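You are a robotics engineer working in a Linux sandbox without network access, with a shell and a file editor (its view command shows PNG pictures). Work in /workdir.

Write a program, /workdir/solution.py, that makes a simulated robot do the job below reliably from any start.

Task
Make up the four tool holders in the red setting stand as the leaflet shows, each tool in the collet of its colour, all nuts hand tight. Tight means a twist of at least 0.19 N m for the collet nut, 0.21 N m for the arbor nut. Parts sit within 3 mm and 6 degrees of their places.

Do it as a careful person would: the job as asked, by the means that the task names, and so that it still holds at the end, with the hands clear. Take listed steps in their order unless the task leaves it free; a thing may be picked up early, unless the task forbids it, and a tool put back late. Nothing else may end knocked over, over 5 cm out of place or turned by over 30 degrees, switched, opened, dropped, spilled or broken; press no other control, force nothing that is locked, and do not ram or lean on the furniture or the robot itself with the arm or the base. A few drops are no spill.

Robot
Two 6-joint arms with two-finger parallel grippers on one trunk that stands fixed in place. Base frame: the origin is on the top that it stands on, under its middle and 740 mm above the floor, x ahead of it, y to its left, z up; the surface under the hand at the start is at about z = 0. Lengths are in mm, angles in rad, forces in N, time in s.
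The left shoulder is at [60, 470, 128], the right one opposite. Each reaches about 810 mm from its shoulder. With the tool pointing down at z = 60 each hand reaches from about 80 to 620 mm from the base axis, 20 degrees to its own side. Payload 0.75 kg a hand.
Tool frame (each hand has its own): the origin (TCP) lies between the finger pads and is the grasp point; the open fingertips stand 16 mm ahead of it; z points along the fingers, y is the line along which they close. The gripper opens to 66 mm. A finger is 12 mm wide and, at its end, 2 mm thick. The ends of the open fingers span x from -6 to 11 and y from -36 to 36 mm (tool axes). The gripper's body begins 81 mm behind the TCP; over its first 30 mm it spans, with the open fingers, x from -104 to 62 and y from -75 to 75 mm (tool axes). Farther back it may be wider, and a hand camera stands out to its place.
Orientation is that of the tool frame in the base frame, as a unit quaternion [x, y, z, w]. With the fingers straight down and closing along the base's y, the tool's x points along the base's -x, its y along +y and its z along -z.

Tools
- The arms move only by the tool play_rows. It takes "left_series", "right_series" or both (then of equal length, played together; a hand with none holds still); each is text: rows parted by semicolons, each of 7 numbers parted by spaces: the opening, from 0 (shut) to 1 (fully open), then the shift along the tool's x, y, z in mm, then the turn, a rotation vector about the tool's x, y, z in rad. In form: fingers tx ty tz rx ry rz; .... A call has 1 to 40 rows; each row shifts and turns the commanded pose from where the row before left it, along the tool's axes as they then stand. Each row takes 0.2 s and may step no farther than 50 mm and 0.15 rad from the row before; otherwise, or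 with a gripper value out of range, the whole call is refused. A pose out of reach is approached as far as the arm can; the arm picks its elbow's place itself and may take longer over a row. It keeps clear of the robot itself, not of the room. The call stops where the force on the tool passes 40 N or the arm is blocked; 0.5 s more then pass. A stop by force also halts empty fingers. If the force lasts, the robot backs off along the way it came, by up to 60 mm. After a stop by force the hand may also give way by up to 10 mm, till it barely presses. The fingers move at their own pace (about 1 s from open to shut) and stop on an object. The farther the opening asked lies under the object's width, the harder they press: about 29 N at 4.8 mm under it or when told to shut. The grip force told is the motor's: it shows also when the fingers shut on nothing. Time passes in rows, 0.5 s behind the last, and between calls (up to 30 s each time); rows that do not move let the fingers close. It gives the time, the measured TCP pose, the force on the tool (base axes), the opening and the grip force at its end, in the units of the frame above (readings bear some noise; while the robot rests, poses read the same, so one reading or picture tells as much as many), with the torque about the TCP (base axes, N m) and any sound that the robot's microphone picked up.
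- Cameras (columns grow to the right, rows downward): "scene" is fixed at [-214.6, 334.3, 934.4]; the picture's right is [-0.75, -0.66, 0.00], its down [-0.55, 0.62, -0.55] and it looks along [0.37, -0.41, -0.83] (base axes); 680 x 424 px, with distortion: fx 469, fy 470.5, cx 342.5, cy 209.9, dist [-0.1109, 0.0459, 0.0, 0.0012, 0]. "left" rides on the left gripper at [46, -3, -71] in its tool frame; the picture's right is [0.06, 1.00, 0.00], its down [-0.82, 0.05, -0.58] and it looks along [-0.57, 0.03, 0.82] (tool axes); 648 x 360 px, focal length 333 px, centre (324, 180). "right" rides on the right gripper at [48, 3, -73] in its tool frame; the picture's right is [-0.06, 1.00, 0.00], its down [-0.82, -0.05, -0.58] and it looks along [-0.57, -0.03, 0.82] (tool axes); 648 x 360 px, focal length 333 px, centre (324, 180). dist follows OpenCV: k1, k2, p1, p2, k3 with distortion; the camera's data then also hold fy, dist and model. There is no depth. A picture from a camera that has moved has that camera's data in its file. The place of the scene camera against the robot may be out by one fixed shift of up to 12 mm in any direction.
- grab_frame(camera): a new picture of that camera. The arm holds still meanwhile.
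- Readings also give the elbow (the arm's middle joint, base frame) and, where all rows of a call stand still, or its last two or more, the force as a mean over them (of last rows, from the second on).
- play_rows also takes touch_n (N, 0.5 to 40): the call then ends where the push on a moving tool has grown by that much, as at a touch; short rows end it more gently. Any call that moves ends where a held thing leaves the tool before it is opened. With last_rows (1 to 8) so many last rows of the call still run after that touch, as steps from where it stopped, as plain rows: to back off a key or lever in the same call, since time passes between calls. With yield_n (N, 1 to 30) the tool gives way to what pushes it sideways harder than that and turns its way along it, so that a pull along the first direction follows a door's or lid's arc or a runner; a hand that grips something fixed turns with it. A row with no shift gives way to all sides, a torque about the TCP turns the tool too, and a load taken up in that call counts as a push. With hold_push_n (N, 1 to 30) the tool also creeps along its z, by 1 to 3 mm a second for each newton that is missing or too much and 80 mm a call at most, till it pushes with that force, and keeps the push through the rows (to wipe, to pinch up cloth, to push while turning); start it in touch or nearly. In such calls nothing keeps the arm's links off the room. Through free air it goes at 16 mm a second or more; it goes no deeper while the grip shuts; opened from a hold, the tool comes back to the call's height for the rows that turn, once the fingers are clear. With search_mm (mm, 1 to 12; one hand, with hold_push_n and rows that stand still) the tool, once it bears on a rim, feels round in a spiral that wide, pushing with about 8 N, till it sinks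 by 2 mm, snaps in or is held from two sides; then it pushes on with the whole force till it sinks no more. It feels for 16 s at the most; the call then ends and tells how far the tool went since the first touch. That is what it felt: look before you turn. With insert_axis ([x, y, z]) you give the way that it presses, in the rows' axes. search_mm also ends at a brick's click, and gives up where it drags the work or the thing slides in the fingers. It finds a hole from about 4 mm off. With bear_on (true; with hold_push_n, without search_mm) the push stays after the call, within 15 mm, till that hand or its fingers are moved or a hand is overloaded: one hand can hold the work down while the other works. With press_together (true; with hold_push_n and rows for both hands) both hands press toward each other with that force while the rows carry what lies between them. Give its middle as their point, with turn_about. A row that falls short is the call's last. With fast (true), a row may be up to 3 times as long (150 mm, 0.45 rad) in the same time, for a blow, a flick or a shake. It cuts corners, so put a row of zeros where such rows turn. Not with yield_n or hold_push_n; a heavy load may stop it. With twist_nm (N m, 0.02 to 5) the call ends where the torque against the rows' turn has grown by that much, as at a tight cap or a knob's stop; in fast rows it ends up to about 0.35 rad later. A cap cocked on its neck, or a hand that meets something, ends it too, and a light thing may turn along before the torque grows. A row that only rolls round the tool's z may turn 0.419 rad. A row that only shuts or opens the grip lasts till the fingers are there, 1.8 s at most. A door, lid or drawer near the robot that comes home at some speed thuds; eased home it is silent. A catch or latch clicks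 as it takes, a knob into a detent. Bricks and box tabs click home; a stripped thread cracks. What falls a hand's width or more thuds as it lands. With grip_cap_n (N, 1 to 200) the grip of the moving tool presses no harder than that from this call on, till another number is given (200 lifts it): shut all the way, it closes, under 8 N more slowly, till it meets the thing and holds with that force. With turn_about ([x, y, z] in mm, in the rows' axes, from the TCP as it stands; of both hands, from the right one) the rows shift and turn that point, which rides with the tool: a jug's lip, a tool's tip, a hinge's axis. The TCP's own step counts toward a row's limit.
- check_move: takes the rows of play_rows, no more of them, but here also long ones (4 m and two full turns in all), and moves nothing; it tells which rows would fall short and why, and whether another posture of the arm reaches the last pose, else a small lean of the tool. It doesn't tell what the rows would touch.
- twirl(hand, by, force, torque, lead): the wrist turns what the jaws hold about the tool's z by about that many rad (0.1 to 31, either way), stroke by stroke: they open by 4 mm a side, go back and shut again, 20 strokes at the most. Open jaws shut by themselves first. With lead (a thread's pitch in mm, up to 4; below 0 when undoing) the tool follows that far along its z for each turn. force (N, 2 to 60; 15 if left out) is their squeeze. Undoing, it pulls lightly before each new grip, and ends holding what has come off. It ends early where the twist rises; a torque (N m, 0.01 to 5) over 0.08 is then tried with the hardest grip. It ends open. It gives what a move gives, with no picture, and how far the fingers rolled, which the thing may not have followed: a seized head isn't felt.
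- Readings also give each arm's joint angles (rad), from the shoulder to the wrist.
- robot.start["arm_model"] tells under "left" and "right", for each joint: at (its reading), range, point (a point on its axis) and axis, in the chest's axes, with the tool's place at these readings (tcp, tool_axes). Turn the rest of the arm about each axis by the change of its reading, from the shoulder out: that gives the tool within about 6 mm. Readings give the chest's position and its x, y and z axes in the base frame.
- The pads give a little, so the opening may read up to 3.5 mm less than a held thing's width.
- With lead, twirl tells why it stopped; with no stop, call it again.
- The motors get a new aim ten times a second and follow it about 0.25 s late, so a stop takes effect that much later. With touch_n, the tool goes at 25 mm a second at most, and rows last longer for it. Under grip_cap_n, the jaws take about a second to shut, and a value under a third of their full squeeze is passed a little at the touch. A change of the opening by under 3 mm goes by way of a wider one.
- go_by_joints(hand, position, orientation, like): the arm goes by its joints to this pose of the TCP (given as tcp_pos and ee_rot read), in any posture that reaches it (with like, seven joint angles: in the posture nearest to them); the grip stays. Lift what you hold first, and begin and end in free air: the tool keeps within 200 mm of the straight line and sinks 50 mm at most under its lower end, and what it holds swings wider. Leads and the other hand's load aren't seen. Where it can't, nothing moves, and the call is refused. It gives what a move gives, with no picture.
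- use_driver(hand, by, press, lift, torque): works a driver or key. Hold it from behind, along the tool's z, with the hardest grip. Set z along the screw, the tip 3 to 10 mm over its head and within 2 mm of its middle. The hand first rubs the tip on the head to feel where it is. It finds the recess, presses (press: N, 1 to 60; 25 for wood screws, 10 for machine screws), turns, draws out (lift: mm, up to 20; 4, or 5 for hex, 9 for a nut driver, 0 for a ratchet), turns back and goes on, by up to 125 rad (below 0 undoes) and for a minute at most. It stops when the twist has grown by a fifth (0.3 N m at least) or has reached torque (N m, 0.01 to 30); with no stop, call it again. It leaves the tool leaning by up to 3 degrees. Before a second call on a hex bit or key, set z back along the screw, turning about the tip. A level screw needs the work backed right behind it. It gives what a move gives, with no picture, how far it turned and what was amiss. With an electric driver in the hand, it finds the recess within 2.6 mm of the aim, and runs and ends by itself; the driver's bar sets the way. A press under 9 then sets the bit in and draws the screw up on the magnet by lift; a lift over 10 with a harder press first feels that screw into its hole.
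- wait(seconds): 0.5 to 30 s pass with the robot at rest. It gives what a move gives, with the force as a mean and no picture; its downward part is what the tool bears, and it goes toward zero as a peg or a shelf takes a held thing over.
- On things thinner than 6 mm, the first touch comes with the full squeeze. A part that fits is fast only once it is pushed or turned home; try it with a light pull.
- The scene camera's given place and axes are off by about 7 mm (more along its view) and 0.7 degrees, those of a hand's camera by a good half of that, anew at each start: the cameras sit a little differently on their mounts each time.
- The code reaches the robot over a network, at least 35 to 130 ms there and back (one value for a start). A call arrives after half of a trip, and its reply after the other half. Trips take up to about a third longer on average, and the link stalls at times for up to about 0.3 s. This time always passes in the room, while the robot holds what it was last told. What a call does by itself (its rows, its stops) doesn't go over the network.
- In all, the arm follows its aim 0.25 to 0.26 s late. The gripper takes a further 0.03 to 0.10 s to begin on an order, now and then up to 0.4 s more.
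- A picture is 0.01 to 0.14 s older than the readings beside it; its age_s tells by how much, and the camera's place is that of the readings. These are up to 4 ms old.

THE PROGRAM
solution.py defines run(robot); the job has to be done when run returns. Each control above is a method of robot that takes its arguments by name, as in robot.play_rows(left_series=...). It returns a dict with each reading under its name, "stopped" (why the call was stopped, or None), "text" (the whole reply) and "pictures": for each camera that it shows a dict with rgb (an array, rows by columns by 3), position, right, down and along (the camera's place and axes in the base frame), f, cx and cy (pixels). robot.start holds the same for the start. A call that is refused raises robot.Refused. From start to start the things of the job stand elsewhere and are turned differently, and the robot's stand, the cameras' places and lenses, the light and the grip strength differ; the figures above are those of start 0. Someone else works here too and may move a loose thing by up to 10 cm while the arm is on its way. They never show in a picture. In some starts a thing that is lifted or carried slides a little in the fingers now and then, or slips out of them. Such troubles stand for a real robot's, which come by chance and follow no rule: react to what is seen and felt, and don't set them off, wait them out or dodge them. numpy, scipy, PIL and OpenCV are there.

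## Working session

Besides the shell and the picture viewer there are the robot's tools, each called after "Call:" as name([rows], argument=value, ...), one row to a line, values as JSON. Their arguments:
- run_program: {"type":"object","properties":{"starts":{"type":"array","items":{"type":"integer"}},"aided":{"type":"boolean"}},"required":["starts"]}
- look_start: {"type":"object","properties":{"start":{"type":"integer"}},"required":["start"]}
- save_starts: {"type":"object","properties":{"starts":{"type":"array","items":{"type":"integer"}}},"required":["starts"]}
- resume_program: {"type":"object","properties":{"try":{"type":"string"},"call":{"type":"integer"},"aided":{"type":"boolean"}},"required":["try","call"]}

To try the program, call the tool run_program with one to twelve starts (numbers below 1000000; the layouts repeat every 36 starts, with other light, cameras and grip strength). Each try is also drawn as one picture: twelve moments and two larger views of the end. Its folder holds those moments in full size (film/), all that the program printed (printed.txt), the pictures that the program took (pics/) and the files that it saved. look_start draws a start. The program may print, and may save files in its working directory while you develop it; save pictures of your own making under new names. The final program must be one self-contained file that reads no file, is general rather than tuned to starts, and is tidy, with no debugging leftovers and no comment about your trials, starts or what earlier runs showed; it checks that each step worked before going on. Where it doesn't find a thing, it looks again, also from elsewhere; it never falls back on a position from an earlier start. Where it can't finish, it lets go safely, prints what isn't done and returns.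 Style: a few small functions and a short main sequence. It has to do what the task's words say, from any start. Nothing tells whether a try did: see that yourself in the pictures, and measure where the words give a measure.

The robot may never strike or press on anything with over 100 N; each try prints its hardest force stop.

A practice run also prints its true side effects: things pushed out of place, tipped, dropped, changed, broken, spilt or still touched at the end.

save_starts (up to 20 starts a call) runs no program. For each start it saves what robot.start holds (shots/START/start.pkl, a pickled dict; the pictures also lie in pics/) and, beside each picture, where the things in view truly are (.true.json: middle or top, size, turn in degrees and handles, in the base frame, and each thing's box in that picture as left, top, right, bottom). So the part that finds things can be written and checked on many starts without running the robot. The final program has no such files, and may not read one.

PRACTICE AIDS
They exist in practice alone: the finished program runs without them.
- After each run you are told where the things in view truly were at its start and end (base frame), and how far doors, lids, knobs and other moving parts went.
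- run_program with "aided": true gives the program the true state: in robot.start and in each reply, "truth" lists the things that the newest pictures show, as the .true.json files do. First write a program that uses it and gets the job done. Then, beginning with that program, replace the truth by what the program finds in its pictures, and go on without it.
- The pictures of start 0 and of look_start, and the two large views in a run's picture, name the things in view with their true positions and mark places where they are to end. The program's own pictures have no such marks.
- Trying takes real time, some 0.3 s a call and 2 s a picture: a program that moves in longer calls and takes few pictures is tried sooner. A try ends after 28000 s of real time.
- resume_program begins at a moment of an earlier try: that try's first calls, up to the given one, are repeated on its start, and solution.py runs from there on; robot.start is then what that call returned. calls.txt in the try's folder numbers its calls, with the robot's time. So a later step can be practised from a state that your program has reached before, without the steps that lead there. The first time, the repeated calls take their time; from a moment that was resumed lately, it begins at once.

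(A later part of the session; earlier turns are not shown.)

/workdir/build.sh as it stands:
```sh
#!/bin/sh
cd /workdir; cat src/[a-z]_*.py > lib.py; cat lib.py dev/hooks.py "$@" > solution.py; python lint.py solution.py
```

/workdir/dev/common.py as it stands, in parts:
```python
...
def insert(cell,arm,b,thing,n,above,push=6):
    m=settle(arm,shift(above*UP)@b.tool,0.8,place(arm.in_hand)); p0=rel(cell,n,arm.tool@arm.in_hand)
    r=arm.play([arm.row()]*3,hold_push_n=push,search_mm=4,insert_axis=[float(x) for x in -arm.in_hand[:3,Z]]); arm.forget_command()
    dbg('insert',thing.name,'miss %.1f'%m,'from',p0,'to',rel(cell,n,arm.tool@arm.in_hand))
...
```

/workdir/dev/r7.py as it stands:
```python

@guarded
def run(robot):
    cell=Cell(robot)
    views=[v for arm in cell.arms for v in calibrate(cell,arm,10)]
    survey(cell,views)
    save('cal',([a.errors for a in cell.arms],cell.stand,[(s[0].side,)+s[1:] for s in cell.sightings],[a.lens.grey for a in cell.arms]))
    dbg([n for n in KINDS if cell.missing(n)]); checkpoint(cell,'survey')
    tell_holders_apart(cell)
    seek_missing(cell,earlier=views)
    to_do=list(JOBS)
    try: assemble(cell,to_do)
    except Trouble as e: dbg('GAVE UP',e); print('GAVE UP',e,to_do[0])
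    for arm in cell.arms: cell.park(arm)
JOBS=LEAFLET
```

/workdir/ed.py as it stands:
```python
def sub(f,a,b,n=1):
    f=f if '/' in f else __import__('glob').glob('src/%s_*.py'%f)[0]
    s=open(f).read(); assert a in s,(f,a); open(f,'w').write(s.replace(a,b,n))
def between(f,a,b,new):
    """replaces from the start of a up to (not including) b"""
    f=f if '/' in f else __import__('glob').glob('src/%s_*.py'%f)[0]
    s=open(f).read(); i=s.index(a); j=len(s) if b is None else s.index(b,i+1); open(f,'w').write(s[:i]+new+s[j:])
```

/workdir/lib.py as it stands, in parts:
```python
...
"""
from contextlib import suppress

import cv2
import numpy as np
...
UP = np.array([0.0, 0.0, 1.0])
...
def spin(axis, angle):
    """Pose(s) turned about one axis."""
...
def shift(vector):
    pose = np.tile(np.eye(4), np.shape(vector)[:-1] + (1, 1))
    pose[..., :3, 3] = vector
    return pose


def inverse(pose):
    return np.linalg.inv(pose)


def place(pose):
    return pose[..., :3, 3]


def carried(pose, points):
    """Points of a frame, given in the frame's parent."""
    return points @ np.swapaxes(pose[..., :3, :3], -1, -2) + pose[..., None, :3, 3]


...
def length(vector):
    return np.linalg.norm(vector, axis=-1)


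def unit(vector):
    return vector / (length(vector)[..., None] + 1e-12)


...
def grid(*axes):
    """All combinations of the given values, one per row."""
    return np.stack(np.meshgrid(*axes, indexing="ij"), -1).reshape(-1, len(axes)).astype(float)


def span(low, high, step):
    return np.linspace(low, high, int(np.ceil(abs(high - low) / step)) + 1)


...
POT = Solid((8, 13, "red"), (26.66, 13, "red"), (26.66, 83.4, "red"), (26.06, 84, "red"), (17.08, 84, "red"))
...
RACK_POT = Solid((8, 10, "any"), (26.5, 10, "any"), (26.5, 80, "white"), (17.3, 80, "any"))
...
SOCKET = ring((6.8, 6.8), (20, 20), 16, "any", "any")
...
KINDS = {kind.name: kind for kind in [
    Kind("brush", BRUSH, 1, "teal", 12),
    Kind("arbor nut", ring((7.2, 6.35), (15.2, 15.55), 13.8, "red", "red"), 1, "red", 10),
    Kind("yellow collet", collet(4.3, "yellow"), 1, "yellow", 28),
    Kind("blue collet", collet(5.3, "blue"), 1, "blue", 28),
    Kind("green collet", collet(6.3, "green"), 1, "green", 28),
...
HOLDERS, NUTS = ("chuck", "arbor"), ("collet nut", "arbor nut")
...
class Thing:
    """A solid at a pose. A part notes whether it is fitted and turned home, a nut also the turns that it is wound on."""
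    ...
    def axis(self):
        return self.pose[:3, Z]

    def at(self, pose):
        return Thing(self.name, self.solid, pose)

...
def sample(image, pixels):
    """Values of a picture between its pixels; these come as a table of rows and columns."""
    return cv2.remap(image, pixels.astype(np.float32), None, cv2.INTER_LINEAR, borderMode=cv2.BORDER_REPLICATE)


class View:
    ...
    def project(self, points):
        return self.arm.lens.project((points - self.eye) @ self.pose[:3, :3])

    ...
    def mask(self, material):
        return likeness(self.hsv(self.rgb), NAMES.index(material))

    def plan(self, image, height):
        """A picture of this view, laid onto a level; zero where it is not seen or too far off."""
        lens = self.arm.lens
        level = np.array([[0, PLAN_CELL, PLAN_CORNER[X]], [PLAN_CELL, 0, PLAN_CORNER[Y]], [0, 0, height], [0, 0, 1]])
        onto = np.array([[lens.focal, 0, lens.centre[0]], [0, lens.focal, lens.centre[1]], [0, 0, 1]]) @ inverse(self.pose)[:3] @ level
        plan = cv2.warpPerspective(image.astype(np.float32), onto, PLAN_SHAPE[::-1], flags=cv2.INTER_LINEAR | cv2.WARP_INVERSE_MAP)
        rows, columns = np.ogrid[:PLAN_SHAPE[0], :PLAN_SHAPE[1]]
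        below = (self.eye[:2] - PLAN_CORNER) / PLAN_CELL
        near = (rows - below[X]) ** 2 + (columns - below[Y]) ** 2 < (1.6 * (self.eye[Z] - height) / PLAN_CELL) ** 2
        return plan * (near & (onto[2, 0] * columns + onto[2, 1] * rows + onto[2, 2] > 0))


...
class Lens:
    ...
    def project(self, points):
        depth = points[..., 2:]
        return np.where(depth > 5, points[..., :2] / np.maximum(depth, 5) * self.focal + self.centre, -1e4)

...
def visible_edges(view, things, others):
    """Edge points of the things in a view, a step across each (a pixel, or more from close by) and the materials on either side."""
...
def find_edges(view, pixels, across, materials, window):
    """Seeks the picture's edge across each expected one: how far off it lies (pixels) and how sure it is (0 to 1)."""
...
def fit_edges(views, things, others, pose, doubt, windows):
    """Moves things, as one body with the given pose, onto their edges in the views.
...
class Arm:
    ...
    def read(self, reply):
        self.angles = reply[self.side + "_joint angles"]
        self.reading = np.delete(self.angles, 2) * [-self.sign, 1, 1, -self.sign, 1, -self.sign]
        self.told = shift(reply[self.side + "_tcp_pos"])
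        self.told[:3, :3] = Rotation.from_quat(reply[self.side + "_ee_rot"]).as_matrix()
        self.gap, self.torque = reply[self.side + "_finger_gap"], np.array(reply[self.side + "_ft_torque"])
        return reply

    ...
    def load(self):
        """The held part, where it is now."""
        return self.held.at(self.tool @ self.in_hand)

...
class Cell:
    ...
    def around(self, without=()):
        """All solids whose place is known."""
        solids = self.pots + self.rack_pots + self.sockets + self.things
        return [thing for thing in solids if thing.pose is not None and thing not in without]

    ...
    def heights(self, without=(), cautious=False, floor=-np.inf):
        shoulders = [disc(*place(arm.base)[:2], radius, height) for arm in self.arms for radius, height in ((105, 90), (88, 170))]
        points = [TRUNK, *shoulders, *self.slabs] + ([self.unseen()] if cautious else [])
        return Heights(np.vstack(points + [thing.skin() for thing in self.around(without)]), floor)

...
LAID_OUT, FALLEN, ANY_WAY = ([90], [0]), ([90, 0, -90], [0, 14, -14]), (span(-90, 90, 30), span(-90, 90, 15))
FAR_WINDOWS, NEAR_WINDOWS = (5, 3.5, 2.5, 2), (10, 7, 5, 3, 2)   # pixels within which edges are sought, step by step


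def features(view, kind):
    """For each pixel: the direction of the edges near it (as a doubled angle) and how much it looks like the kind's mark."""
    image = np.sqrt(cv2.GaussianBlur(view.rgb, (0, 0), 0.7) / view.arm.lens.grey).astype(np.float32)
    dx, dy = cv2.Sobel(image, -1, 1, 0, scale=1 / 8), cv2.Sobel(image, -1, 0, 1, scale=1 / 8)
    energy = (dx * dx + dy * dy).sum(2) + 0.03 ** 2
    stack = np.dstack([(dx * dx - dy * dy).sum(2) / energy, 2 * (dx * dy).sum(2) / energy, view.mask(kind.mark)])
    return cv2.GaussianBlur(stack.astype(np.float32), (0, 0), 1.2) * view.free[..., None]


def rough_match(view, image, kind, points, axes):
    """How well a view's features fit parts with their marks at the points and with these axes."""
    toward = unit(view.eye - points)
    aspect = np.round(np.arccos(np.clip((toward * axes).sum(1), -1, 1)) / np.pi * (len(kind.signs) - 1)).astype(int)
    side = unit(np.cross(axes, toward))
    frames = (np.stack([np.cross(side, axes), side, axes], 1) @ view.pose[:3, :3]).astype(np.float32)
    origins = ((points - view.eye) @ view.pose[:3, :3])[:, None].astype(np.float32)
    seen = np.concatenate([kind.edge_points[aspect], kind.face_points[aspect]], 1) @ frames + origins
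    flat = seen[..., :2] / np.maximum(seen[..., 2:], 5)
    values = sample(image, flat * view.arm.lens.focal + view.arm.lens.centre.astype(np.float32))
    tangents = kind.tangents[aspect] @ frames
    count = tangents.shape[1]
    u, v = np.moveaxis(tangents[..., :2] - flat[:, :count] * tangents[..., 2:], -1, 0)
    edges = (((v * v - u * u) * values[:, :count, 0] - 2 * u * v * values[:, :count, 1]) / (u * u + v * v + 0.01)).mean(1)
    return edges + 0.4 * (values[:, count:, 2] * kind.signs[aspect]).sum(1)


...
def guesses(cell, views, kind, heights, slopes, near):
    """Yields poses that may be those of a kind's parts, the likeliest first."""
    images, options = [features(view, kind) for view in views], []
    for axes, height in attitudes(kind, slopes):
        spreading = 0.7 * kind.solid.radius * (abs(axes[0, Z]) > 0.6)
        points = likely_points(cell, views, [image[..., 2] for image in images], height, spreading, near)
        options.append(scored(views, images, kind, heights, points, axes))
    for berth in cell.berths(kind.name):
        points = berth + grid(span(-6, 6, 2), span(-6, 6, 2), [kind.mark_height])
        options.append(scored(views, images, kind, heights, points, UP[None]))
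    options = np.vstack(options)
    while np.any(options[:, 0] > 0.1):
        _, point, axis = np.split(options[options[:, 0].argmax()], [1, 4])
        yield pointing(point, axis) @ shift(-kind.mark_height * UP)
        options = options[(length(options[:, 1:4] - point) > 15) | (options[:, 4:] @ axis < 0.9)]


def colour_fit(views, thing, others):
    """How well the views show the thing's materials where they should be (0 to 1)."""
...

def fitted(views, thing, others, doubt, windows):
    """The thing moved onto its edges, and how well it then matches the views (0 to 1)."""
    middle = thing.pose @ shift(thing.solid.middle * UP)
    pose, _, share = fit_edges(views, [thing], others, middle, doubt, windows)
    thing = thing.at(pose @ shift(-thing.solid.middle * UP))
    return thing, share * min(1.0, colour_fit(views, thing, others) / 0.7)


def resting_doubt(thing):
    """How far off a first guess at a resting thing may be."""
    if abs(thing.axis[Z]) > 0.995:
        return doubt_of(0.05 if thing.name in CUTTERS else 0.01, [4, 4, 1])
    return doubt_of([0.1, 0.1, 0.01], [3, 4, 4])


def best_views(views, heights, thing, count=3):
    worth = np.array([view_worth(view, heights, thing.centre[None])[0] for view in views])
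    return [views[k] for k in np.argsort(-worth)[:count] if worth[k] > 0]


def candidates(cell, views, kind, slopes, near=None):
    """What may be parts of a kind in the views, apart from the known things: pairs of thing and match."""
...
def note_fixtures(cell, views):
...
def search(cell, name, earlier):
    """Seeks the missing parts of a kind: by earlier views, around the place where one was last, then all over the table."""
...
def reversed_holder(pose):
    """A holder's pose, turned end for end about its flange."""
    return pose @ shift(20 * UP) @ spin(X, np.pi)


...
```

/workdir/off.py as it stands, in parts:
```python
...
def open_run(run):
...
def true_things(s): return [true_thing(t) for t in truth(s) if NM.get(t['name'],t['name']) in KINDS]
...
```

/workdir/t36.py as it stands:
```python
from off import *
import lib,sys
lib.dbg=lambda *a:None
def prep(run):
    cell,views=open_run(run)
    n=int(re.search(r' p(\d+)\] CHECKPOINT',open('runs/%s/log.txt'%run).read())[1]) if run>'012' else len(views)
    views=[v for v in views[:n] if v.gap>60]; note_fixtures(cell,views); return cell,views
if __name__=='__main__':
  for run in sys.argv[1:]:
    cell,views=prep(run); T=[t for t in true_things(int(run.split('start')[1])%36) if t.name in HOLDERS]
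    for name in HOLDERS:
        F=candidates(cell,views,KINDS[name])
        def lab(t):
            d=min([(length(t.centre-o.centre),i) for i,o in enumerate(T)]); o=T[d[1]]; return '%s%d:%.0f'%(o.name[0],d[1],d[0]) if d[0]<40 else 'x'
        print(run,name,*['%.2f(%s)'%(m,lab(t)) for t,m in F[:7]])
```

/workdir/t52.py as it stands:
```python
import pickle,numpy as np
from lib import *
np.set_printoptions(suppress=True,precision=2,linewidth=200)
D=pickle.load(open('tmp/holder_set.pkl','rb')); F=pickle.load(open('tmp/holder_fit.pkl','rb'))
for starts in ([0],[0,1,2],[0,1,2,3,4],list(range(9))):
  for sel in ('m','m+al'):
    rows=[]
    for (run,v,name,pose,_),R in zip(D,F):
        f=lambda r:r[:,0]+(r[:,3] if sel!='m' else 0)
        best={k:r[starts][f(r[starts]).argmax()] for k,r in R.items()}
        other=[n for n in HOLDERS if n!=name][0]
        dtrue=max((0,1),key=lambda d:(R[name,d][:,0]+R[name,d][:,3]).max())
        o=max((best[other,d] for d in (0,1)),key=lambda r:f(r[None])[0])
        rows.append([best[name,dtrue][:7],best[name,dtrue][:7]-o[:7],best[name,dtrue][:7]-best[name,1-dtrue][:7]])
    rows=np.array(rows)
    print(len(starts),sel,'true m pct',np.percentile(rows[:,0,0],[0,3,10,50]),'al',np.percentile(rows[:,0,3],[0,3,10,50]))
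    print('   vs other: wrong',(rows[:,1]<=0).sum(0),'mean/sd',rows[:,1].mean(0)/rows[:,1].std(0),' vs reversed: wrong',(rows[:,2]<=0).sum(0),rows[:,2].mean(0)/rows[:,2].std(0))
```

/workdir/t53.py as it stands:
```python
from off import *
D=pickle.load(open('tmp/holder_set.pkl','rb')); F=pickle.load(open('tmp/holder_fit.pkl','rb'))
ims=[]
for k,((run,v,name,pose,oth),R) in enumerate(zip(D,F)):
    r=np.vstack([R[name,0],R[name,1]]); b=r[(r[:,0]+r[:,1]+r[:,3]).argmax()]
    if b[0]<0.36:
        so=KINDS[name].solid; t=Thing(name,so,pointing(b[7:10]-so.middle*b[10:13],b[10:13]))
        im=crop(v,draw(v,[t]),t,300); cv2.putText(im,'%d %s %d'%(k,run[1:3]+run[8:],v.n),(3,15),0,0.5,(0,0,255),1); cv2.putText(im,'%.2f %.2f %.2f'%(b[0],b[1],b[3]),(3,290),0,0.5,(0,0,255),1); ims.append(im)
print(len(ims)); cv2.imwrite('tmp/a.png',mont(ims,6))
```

View /workdir/tmp/a.png

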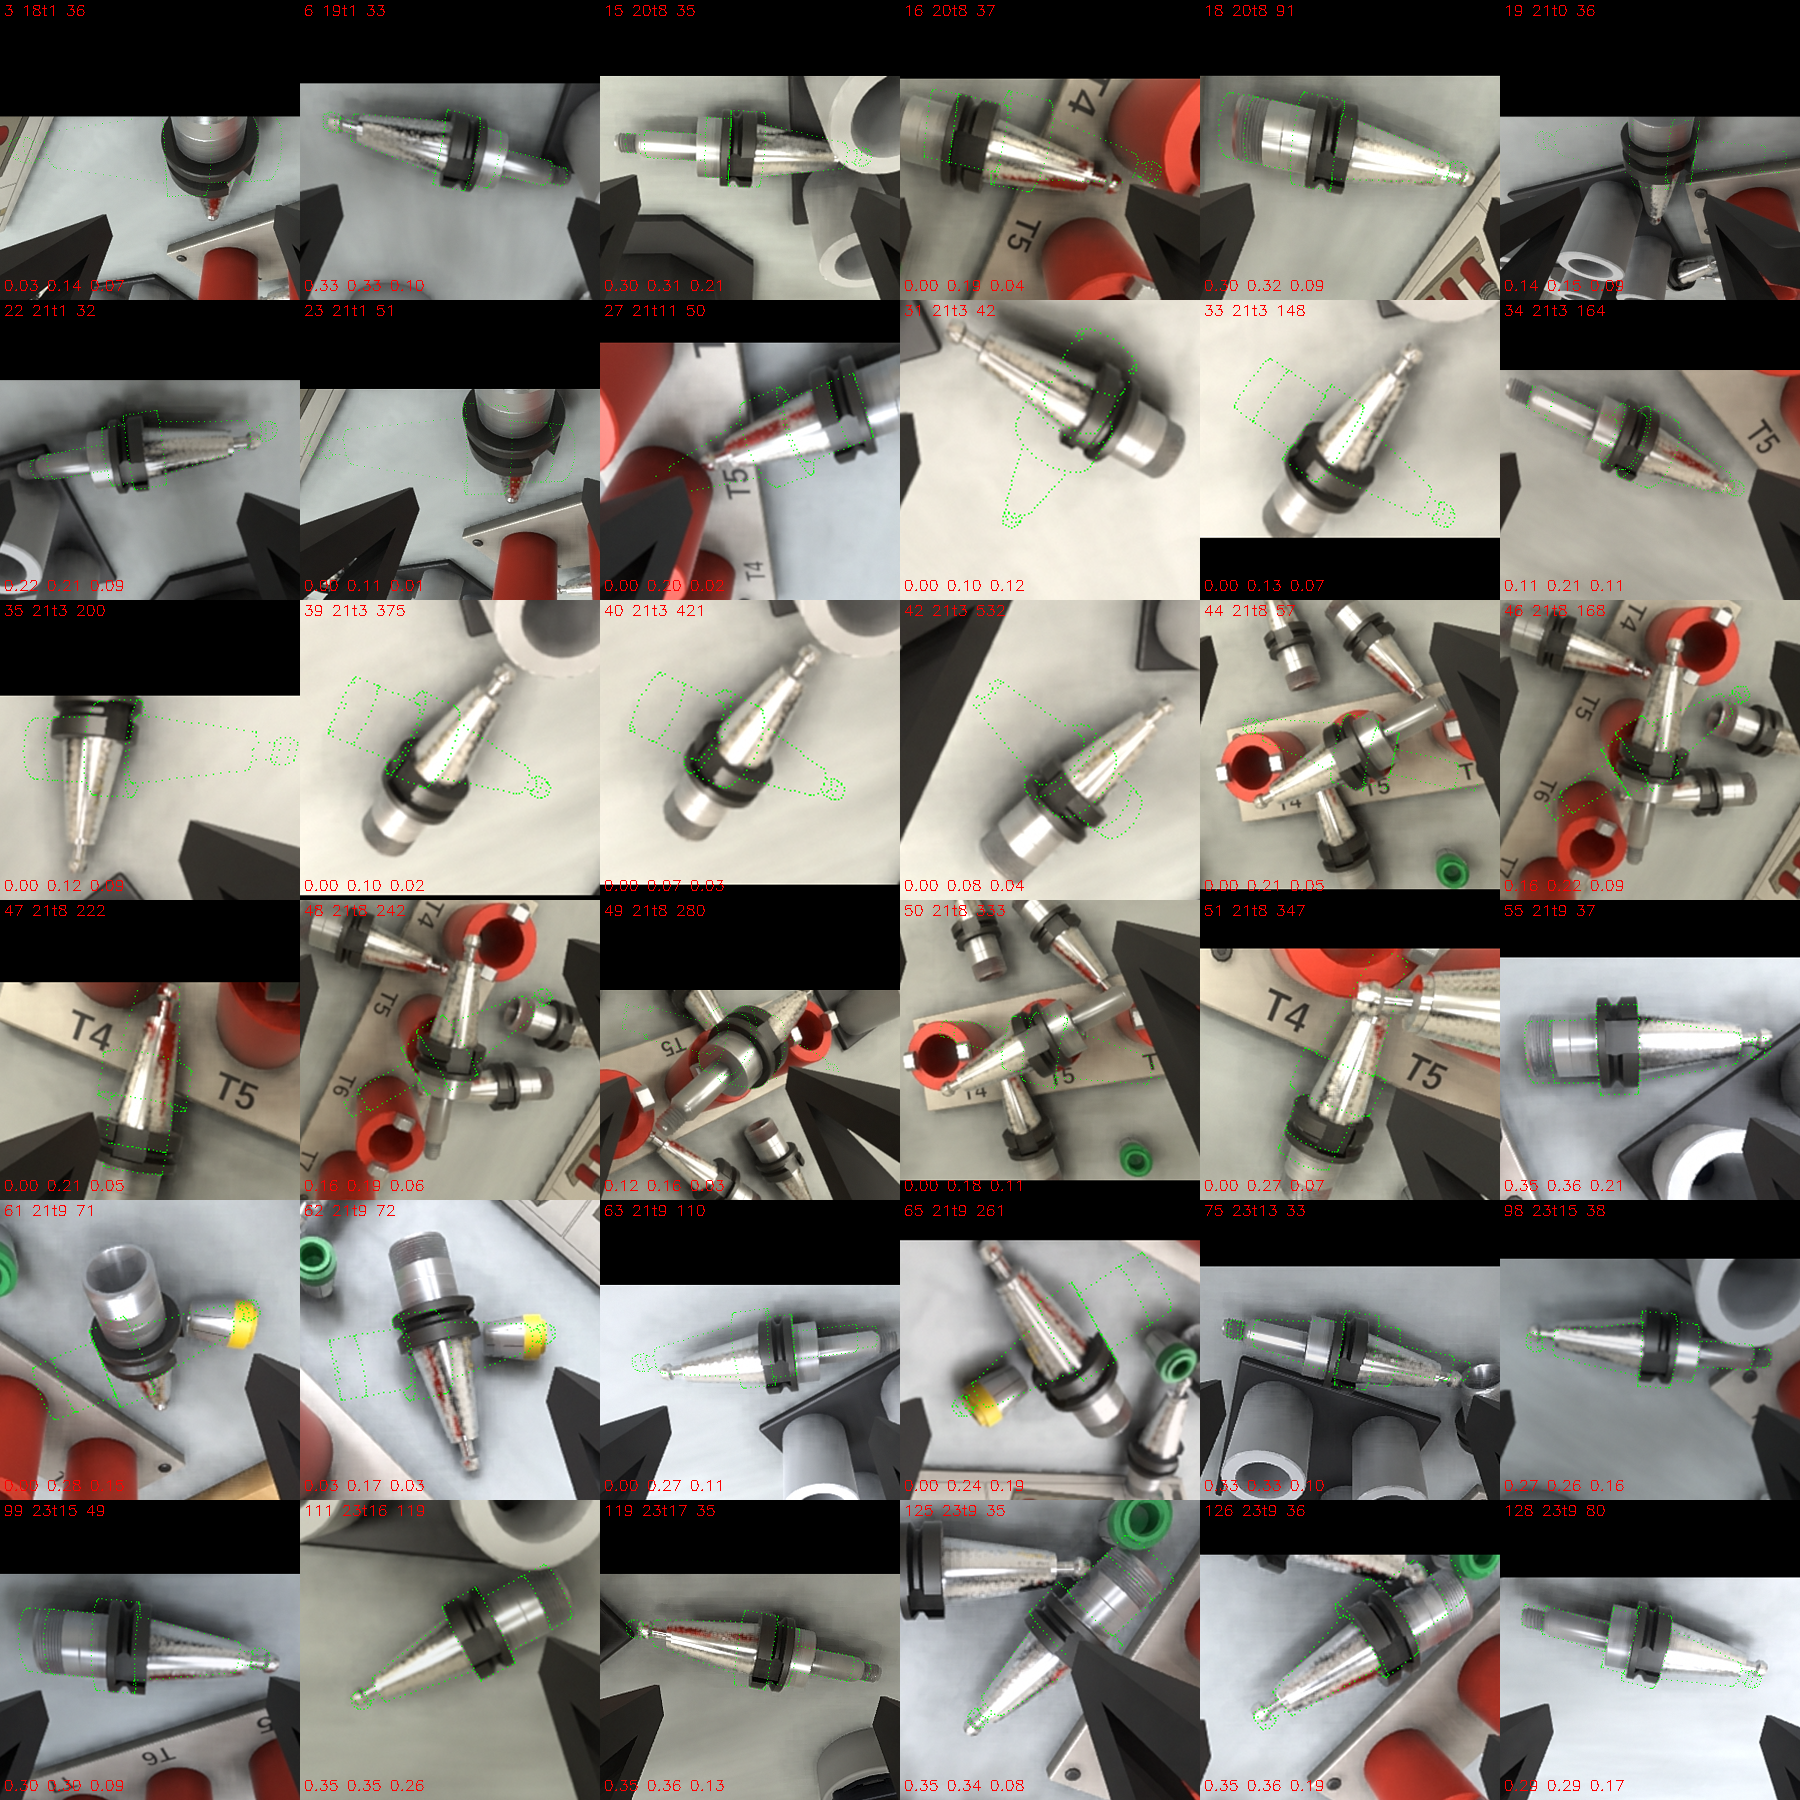

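```bash
cd /workdir && cat > t51.py <<'E'
from t36 import *
import multiprocessing as mp
D=pickle.load(open('tmp/holder_set.pkl','rb'))
BAD={3,16,19,23,27,31,33,35,39,40,42,44,46,47,48,49,50,51,61,62,65}
def agreement(view,image,points,across,motions):
    values=sample(image,view.project(carried(motions,points))); u,v=unit(across).T
    return (u*u-v*v)*values[...,0]+2*u*v*values[...,1]
def nose(view,thing,others,img):
    p,a,mt=visible_edges(view,[thing],others)
    if len(p)<10: return [0]*6
    px=view.project(p); off,sure=find_edges(view,px,a,mt,2); h=carried(inverse(thing.pose),p)[:,Z]
    al=agreement(view,img,p,a,np.eye(4)[None])[0]
    ok=sure*(np.abs(off)<1.2); N=h>35
    if N.sum()<3: return [ok.mean(),0,al.mean(),0,0,0]
    F=h>50
    return [ok.mean(),ok[N].mean(),al.mean(),al[N].mean(),ok[F].mean() if F.any() else 0,al[F].mean() if F.any() else 0]
def one(k):
    if k in BAD: return None
    run,v,name,pose,oth=D[k]; others=[Thing(n,POT if n=='pot' else RACK_POT,p) for n,p in oth]; rng=np.random.default_rng(k)
    img=features(v,KINDS['chuck']); mid=shift([0,0,10])
    fl=pose@mid; pose=shift(place(fl)+np.r_[rng.normal(0,1.5,2),0])@spin(Z,rng.normal(0,0.04))@shift(-place(fl))@pose
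    R={}
    G=grid(span(-12,12,1.5),span(-12,12,1.5),[0],span(-0.15,0.15,0.025))
    for nm in HOLDERS:
        for d,p in enumerate((pose,reversed_holder(pose))):
            t=Thing(nm,KINDS[nm].solid,p); c=place(p@mid); L=[]
            M=shift(c+G[:,:3])@spin(Z,G[:,3])@shift(-c); P,A,_=visible_edges(v,[t],others)
            sc=agreement(v,img,P,A,M).mean(1)
            for i in range(4):
                b=sc.argmax(); st=t.at(M[b]@p); sc[length((G-G[b])*[1,1,1,50])<3]=-9
                s,m=fitted([v],st,others,resting_doubt(t),(4,3,2,2)); L.append([m]+nose(v,s,others,img)+list(s.centre)+list(s.axis))
            R[nm,d]=np.array(L)
    return R
if __name__=='__main__':
    t=time.time()
    with mp.Pool(2) as P: pickle.dump(P.map(one,range(len(D))),open('tmp/holder_fit.pkl','wb'))
    print(time.time()-t)
E
OMP_NUM_THREADS=1 OPENBLAS_NUM_THREADS=1 python t51.py
sed -i 's/for starts in (.*):$/for starts in ([0],[0,1],[0,1,2,3]):/; s/        f=lambda r:r\[:,0\]/        if R is None: continue\n        f=lambda r:r[:,0]/' t52.py; python t52.py; sed -i 's/^    r=np.vstack/    if R is None: continue\n    r=np.vstack/; s/b\[0\]<0.36/b[0]<0.42/' t53.py; python t53.py
```

```text
73.07760787010193
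1 m true m pct [0.37 0.4  0.45 0.57] al [0.21 0.28 0.32 0.38]
   vs other: wrong [0 1 2 0 1 3 1] mean/sd [2.83 2.8  2.63 3.27 3.09 2.54 2.82]  vs reversed: wrong [0 0 2 0 1 3 2] [3.79 3.85 2.08 3.31 1.84 1.87 1.9 ]
1 m+al true m pct [0.37 0.4  0.45 0.57] al [0.21 0.28 0.32 0.38]
   vs other: wrong [0 1 2 0 1 3 1] mean/sd [2.83 2.8  2.62 3.26 3.03 2.52 2.79]  vs reversed: wrong [0 0 2 0 1 3 2] [3.79 3.85 2.08 3.31 1.84 1.87 1.9 ]
2 m true m pct [0.38 0.42 0.46 0.57] al [0.21 0.27 0.32 0.38]
   vs other: wrong [0 1 2 0 1 3 1] mean/sd [3.02 3.02 2.66 3.28 3.05 2.55 2.83]  vs reversed: wrong [0 0 2 0 2 3 2] [3.67 3.96 2.05 3.41 1.87 1.88 1.91]
2 m+al true m pct [0.38 0.42 0.46 0.57] al [0.21 0.27 0.32 0.38]
   vs other: wrong [0 1 3 0 1 3 1] mean/sd [3.   3.02 2.52 3.35 2.92 2.45 2.73]  vs reversed: wrong [0 0 2 0 2 3 2] [3.74 4.01 2.04 3.32 1.82 1.83 1.87]
4 m true m pct [0.38 0.42 0.46 0.57] al [0.21 0.28 0.32 0.38]
   vs other: wrong [0 1 3 0 1 2 1] mean/sd [2.97 3.05 2.61 3.21 3.11 2.61 2.92]  vs reversed: wrong [0 0 2 0 2 2 0] [3.93 4.01 1.95 3.43 1.87 1.91 1.96]
4 m+al true m pct [0.38 0.42 0.46 0.57] al [0.21 0.28 0.32 0.38]
   vs other: wrong [0 1 4 0 1 2 1] mean/sd [2.93 3.05 2.52 3.33 3.01 2.53 2.81]  vs reversed: wrong [0 0 2 0 2 2 1] [4.02 4.07 1.97 3.34 1.86 1.9  1.95]
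4
```

View /workdir/tmp/a.png

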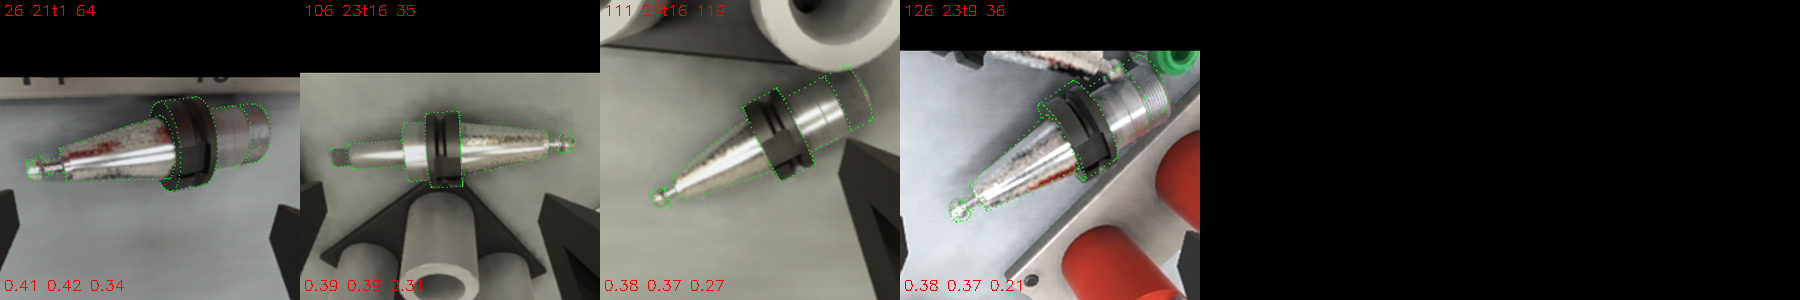

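```bash
cd /workdir && cat ed.py && cat > tmp/e60.py <<'E'
import sys; sys.path.insert(0,'.')
from ed import *
sub('a','from contextlib import suppress\n','from contextlib import suppress\nfrom functools import cached_property\n')
sub('c','''    def plan(self, image, height):''','''    @cached_property
    def grain(self):
        """For each pixel the direction across the edges near it, as a doubled angle."""
        image = np.sqrt(cv2.GaussianBlur(self.rgb, (0, 0), 0.7) / self.arm.lens.grey).astype(np.float32)
        dx, dy = cv2.Sobel(image, -1, 1, 0, scale=1 / 8), cv2.Sobel(image, -1, 0, 1, scale=1 / 8)
        energy = (dx * dx + dy * dy).sum(2, keepdims=True) + 0.03 ** 2
        return self.softened(np.dstack([(dx * dx - dy * dy).sum(2), 2 * (dx * dy).sum(2)]) / energy)

    def softened(self, image):
        return np.atleast_3d(cv2.GaussianBlur(image.astype(np.float32), (0, 0), 1.2)) * self.free[..., None]

    def plan(self, image, height):''')
between('h','def features(view, kind):','def rough_match','')
sub('h','images, options = [features(view, kind) for view in views], []','images, options = [np.dstack([view.grain, view.softened(view.mask(kind.mark))]) for view in views], []')
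sub('h','''"""How well a view's features fit parts''','''"""How well a view's image of grain and mark fits parts''')
between('h','def fitted(views','def resting_doubt','''def agreement(views, thing, others, motions=np.eye(4)[None]):
    """How well the grain of the views follows the thing's edges (up to 1), after each of some small motions."""
    votes = [np.zeros((len(motions), 1))]
    for view in views:
        points, across, _ = (found[::2] for found in visible_edges(view, [thing], others))
        if len(points):
            (u, v), grain = unit(across).T, sample(view.grain, view.project(carried(motions, points)))
            votes.append((u * u - v * v) * grain[..., 0] + 2 * u * v * grain[..., 1])
    return np.hstack(votes).mean(1)


def nudged(views, thing, others):
    """A lying thing, shifted and turned a little so that its outline, not the gleams on it, will be fitted."""
    steps = grid(span(-9, 9, 1.5), span(-9, 9, 1.5), [0], span(-0.125, 0.125, 0.025))
    motions = shift(thing.centre + steps[:, :3]) @ spin(Z, steps[:, 3]) @ shift(-thing.centre)
    return thing.at(motions[np.argmax(agreement(views, thing, others, motions) - 0.003 * length(steps * [1, 1, 1, 50]))] @ thing.pose)


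def fitted(views, thing, others, doubt, windows):
    """The thing moved onto its edges, and how well it then matches the views (0 to 1)."""
    if abs(thing.axis[Z]) < 0.95:
        thing, windows = nudged(views, thing, others), FINE_WINDOWS
    middle = thing.pose @ shift(thing.solid.middle * UP)
    pose, _, share = fit_edges(views, [thing], others, middle, doubt, windows)
    thing = thing.at(pose @ shift(-thing.solid.middle * UP))
    return thing, share * min(1.0, colour_fit(views, thing, others) / 0.7)


''')
sub('h','FAR_WINDOWS, NEAR_WINDOWS = (5, 3.5, 2.5, 2), (10, 7, 5, 3, 2)   # pixels within which edges are sought, step by step',
'# Pixels within which edges are sought, step by step.\nFAR_WINDOWS, NEAR_WINDOWS, FINE_WINDOWS = (5, 3.5, 2.5, 2), (10, 7, 5, 3, 2), (4, 3, 2, 2)')
E
python tmp/e60.py && ./build.sh dev/r7.py
cat >> t36.py <<'E'
def cached(run):
    f='tmp/fix_%s.pkl'%run
    cell,views=open_run(run)
    m=re.search(r' p(\d+)\] CHECKPOINT',open('runs/%s/log.txt'%run).read()); n=int(m[1]) if m and run>'012' else len(views)
    sv=[v for v in views[:n] if v.gap>60]
    if not os.path.exists(f):
        note_fixtures(cell,sv); pickle.dump((cell.board,cell.slabs,[t.pose for t in cell.sockets],[t.pose for t in cell.rack_pots]),open(f,'wb'))
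    cell.board,cell.slabs,a,b=pickle.load(open(f,'rb')); cell.sockets=[Thing('socket',SOCKET,p) for p in a]; cell.rack_pots=[Thing('rack',RACK_POT,p) for p in b]; cell.surveyed=True
    return cell,sv,views
E
cat > t54.py <<'E'
# survey candidates: true / false with match and agreement
from t36 import *
import multiprocessing as mp
RUNS=['011_start%d'%s for s in (2,4,5,6,7,10)]+['021_start%d'%s for s in (0,1,3,8,11)]+['023_start%d'%s for s in (9,13,14,15,16,17)]
def one(run):
    cell,sv,_=cached(run); T=true_things(int(run.split('start')[1])%36); H=cell.heights(); out=[]
    for name in KINDS:
        for t,m in candidates(cell,sv,KINDS[name],LAID_OUT):
            d=min([(length(t.centre-o.centre),o.name,abs(t.axis@o.axis)) for o in T]+[(999,'',0)])
            out.append((run,name,m,agreement(best_views(sv,H,t),t,cell.around())[0],d,t.centre))
    return out
if __name__=='__main__':
    with mp.Pool(2) as P: R=sum(P.map(one,RUNS,1),[])
    pickle.dump(R,open('tmp/cands.pkl','wb'))
E
time OMP_NUM_THREADS=1 OPENBLAS_NUM_THREADS=1 python t54.py
cat > t55.py <<'E'
import pickle,numpy as np
from lib import *
R=pickle.load(open('tmp/cands.pkl','rb'))
for name in KINDS:
    own=[r for r in R if r[1]==name]
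    tr=[r for r in own if r[4][0]<9 and r[4][1]==name and r[4][2]>0.95]; fa=[r for r in own if r[4][0]>22 or r[4][1]!=name and name not in HOLDERS]
    best={}
    for r in tr:
        k=(r[0],tuple((r[5]/30).round())) if KINDS[name].count>1 else r[0]
        if k not in best or best[k][2]<r[2]: best[k]=r
    f=lambda L:' '.join('%.2f/%.2f'%(r[2],r[3]) for r in L)
    print('%-13s'%name,len(best),'TRUE low',f(sorted(best.values(),key=lambda r:r[2]+r[3])[:5]),' FALSE high',f(sorted(fa,key=lambda r:-r[2])[:6]))
E
python t55.py
```

```text
def sub(f,a,b,n=1):
    f=f if '/' in f else __import__('glob').glob('src/%s_*.py'%f)[0]
    s=open(f).read(); assert a in s,(f,a); open(f,'w').write(s.replace(a,b,n))
def between(f,a,b,new):
    """replaces from the start of a up to (not including) b"""
    f=f if '/' in f else __import__('glob').glob('src/%s_*.py'%f)[0]
    s=open(f).read(); i=s.index(a); j=len(s) if b is None else s.index(b,i+1); open(f,'w').write(s[:i]+new+s[j:])
UNDEFINED self in top
UNDEFINED self in top
UNDEFINED points in top
brush         16 TRUE low 0.64/0.63 0.67/0.66 0.70/0.67 0.70/0.68 0.67/0.74  FALSE high 0.00/0.17 0.00/0.16 0.00/0.14 0.00/0.08 0.00/0.11 0.00/0.13
arbor nut     3 TRUE low 0.60/0.65 0.71/0.71 0.74/0.71  FALSE high 0.85/0.63 0.82/0.57 0.81/0.66 0.76/0.56 0.76/0.70 0.74/0.67
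yellow collet 15 TRUE low 0.37/0.55 0.39/0.55 0.49/0.50 0.45/0.56 0.55/0.48  FALSE high 0.17/0.40 0.12/0.24 0.10/0.27 0.09/0.27 0.07/0.23 0.03/0.20
blue collet   16 TRUE low 0.00/0.08 0.55/0.46 0.57/0.46 0.61/0.53 0.62/0.55  FALSE high 0.00/0.28 0.00/0.16 0.00/0.19 0.00/0.18 0.00/0.13 0.00/-0.04
green collet  16 TRUE low 0.54/0.47 0.49/0.53 0.63/0.43 0.59/0.50 0.53/0.58  FALSE high 0.00/0.21 0.00/0.19 0.00/0.19 0.00/0.18 0.00/0.05 0.00/0.11
collet nut    46 TRUE low 0.28/0.65 0.36/0.68 0.47/0.57 0.45/0.60 0.44/0.61  FALSE high 0.00/0.50 0.00/0.35 0.00/0.27 0.00/0.54 0.00/0.40 0.00/0.33
washer        16 TRUE low 0.70/0.62 0.71/0.62 0.80/0.61 0.74/0.69 0.85/0.59  FALSE high 0.49/0.51 0.41/0.42 0.41/0.55 0.36/0.52 0.33/0.35 0.33/0.40
spacer        15 TRUE low 0.53/0.53 0.52/0.59 0.59/0.66 0.68/0.59 0.64/0.63  FALSE high 0.83/0.74 0.03/0.17 0.02/0.16 0.02/0.24 0.00/0.16 0.00/0.25
reamer        16 TRUE low 0.00/0.35 0.00/0.42 0.37/0.55 0.55/0.42 0.59/0.38  FALSE high 0.56/0.31 0.34/-0.05 0.29/-0.01 0.27/-0.03 0.27/-0.07 0.24/0.02
end mill      15 TRUE low 0.00/0.42 0.58/0.34 0.54/0.44 0.67/0.39 0.70/0.41  FALSE high 0.78/0.42 0.44/0.15 0.38/0.12 0.37/0.11 0.31/-0.02 0.27/0.02
drill         15 TRUE low 0.38/0.34 0.55/0.32 0.57/0.34 0.57/0.35 0.66/0.29  FALSE high 0.56/0.37 0.35/0.03 0.34/0.03 0.23/-0.00 0.22/-0.01 0.18/0.06
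arbor         12 TRUE low 0.42/0.21 0.40/0.34 0.50/0.26 0.52/0.26 0.56/0.27  FALSE high 0.46/0.17 0.46/0.16 0.41/0.20 0.40/0.22 0.39/0.20 0.39/0.21
chuck         43 TRUE low 0.36/0.28 0.43/0.25 0.45/0.25 0.46/0.30 0.50/0.28  FALSE high 0.40/0.17 0.32/0.31 0.29/0.19 0.29/0.11 0.24/0.07 0.21/0.07
real	6m34.783s
user	12m10.038s
sys	0m13.057s
```

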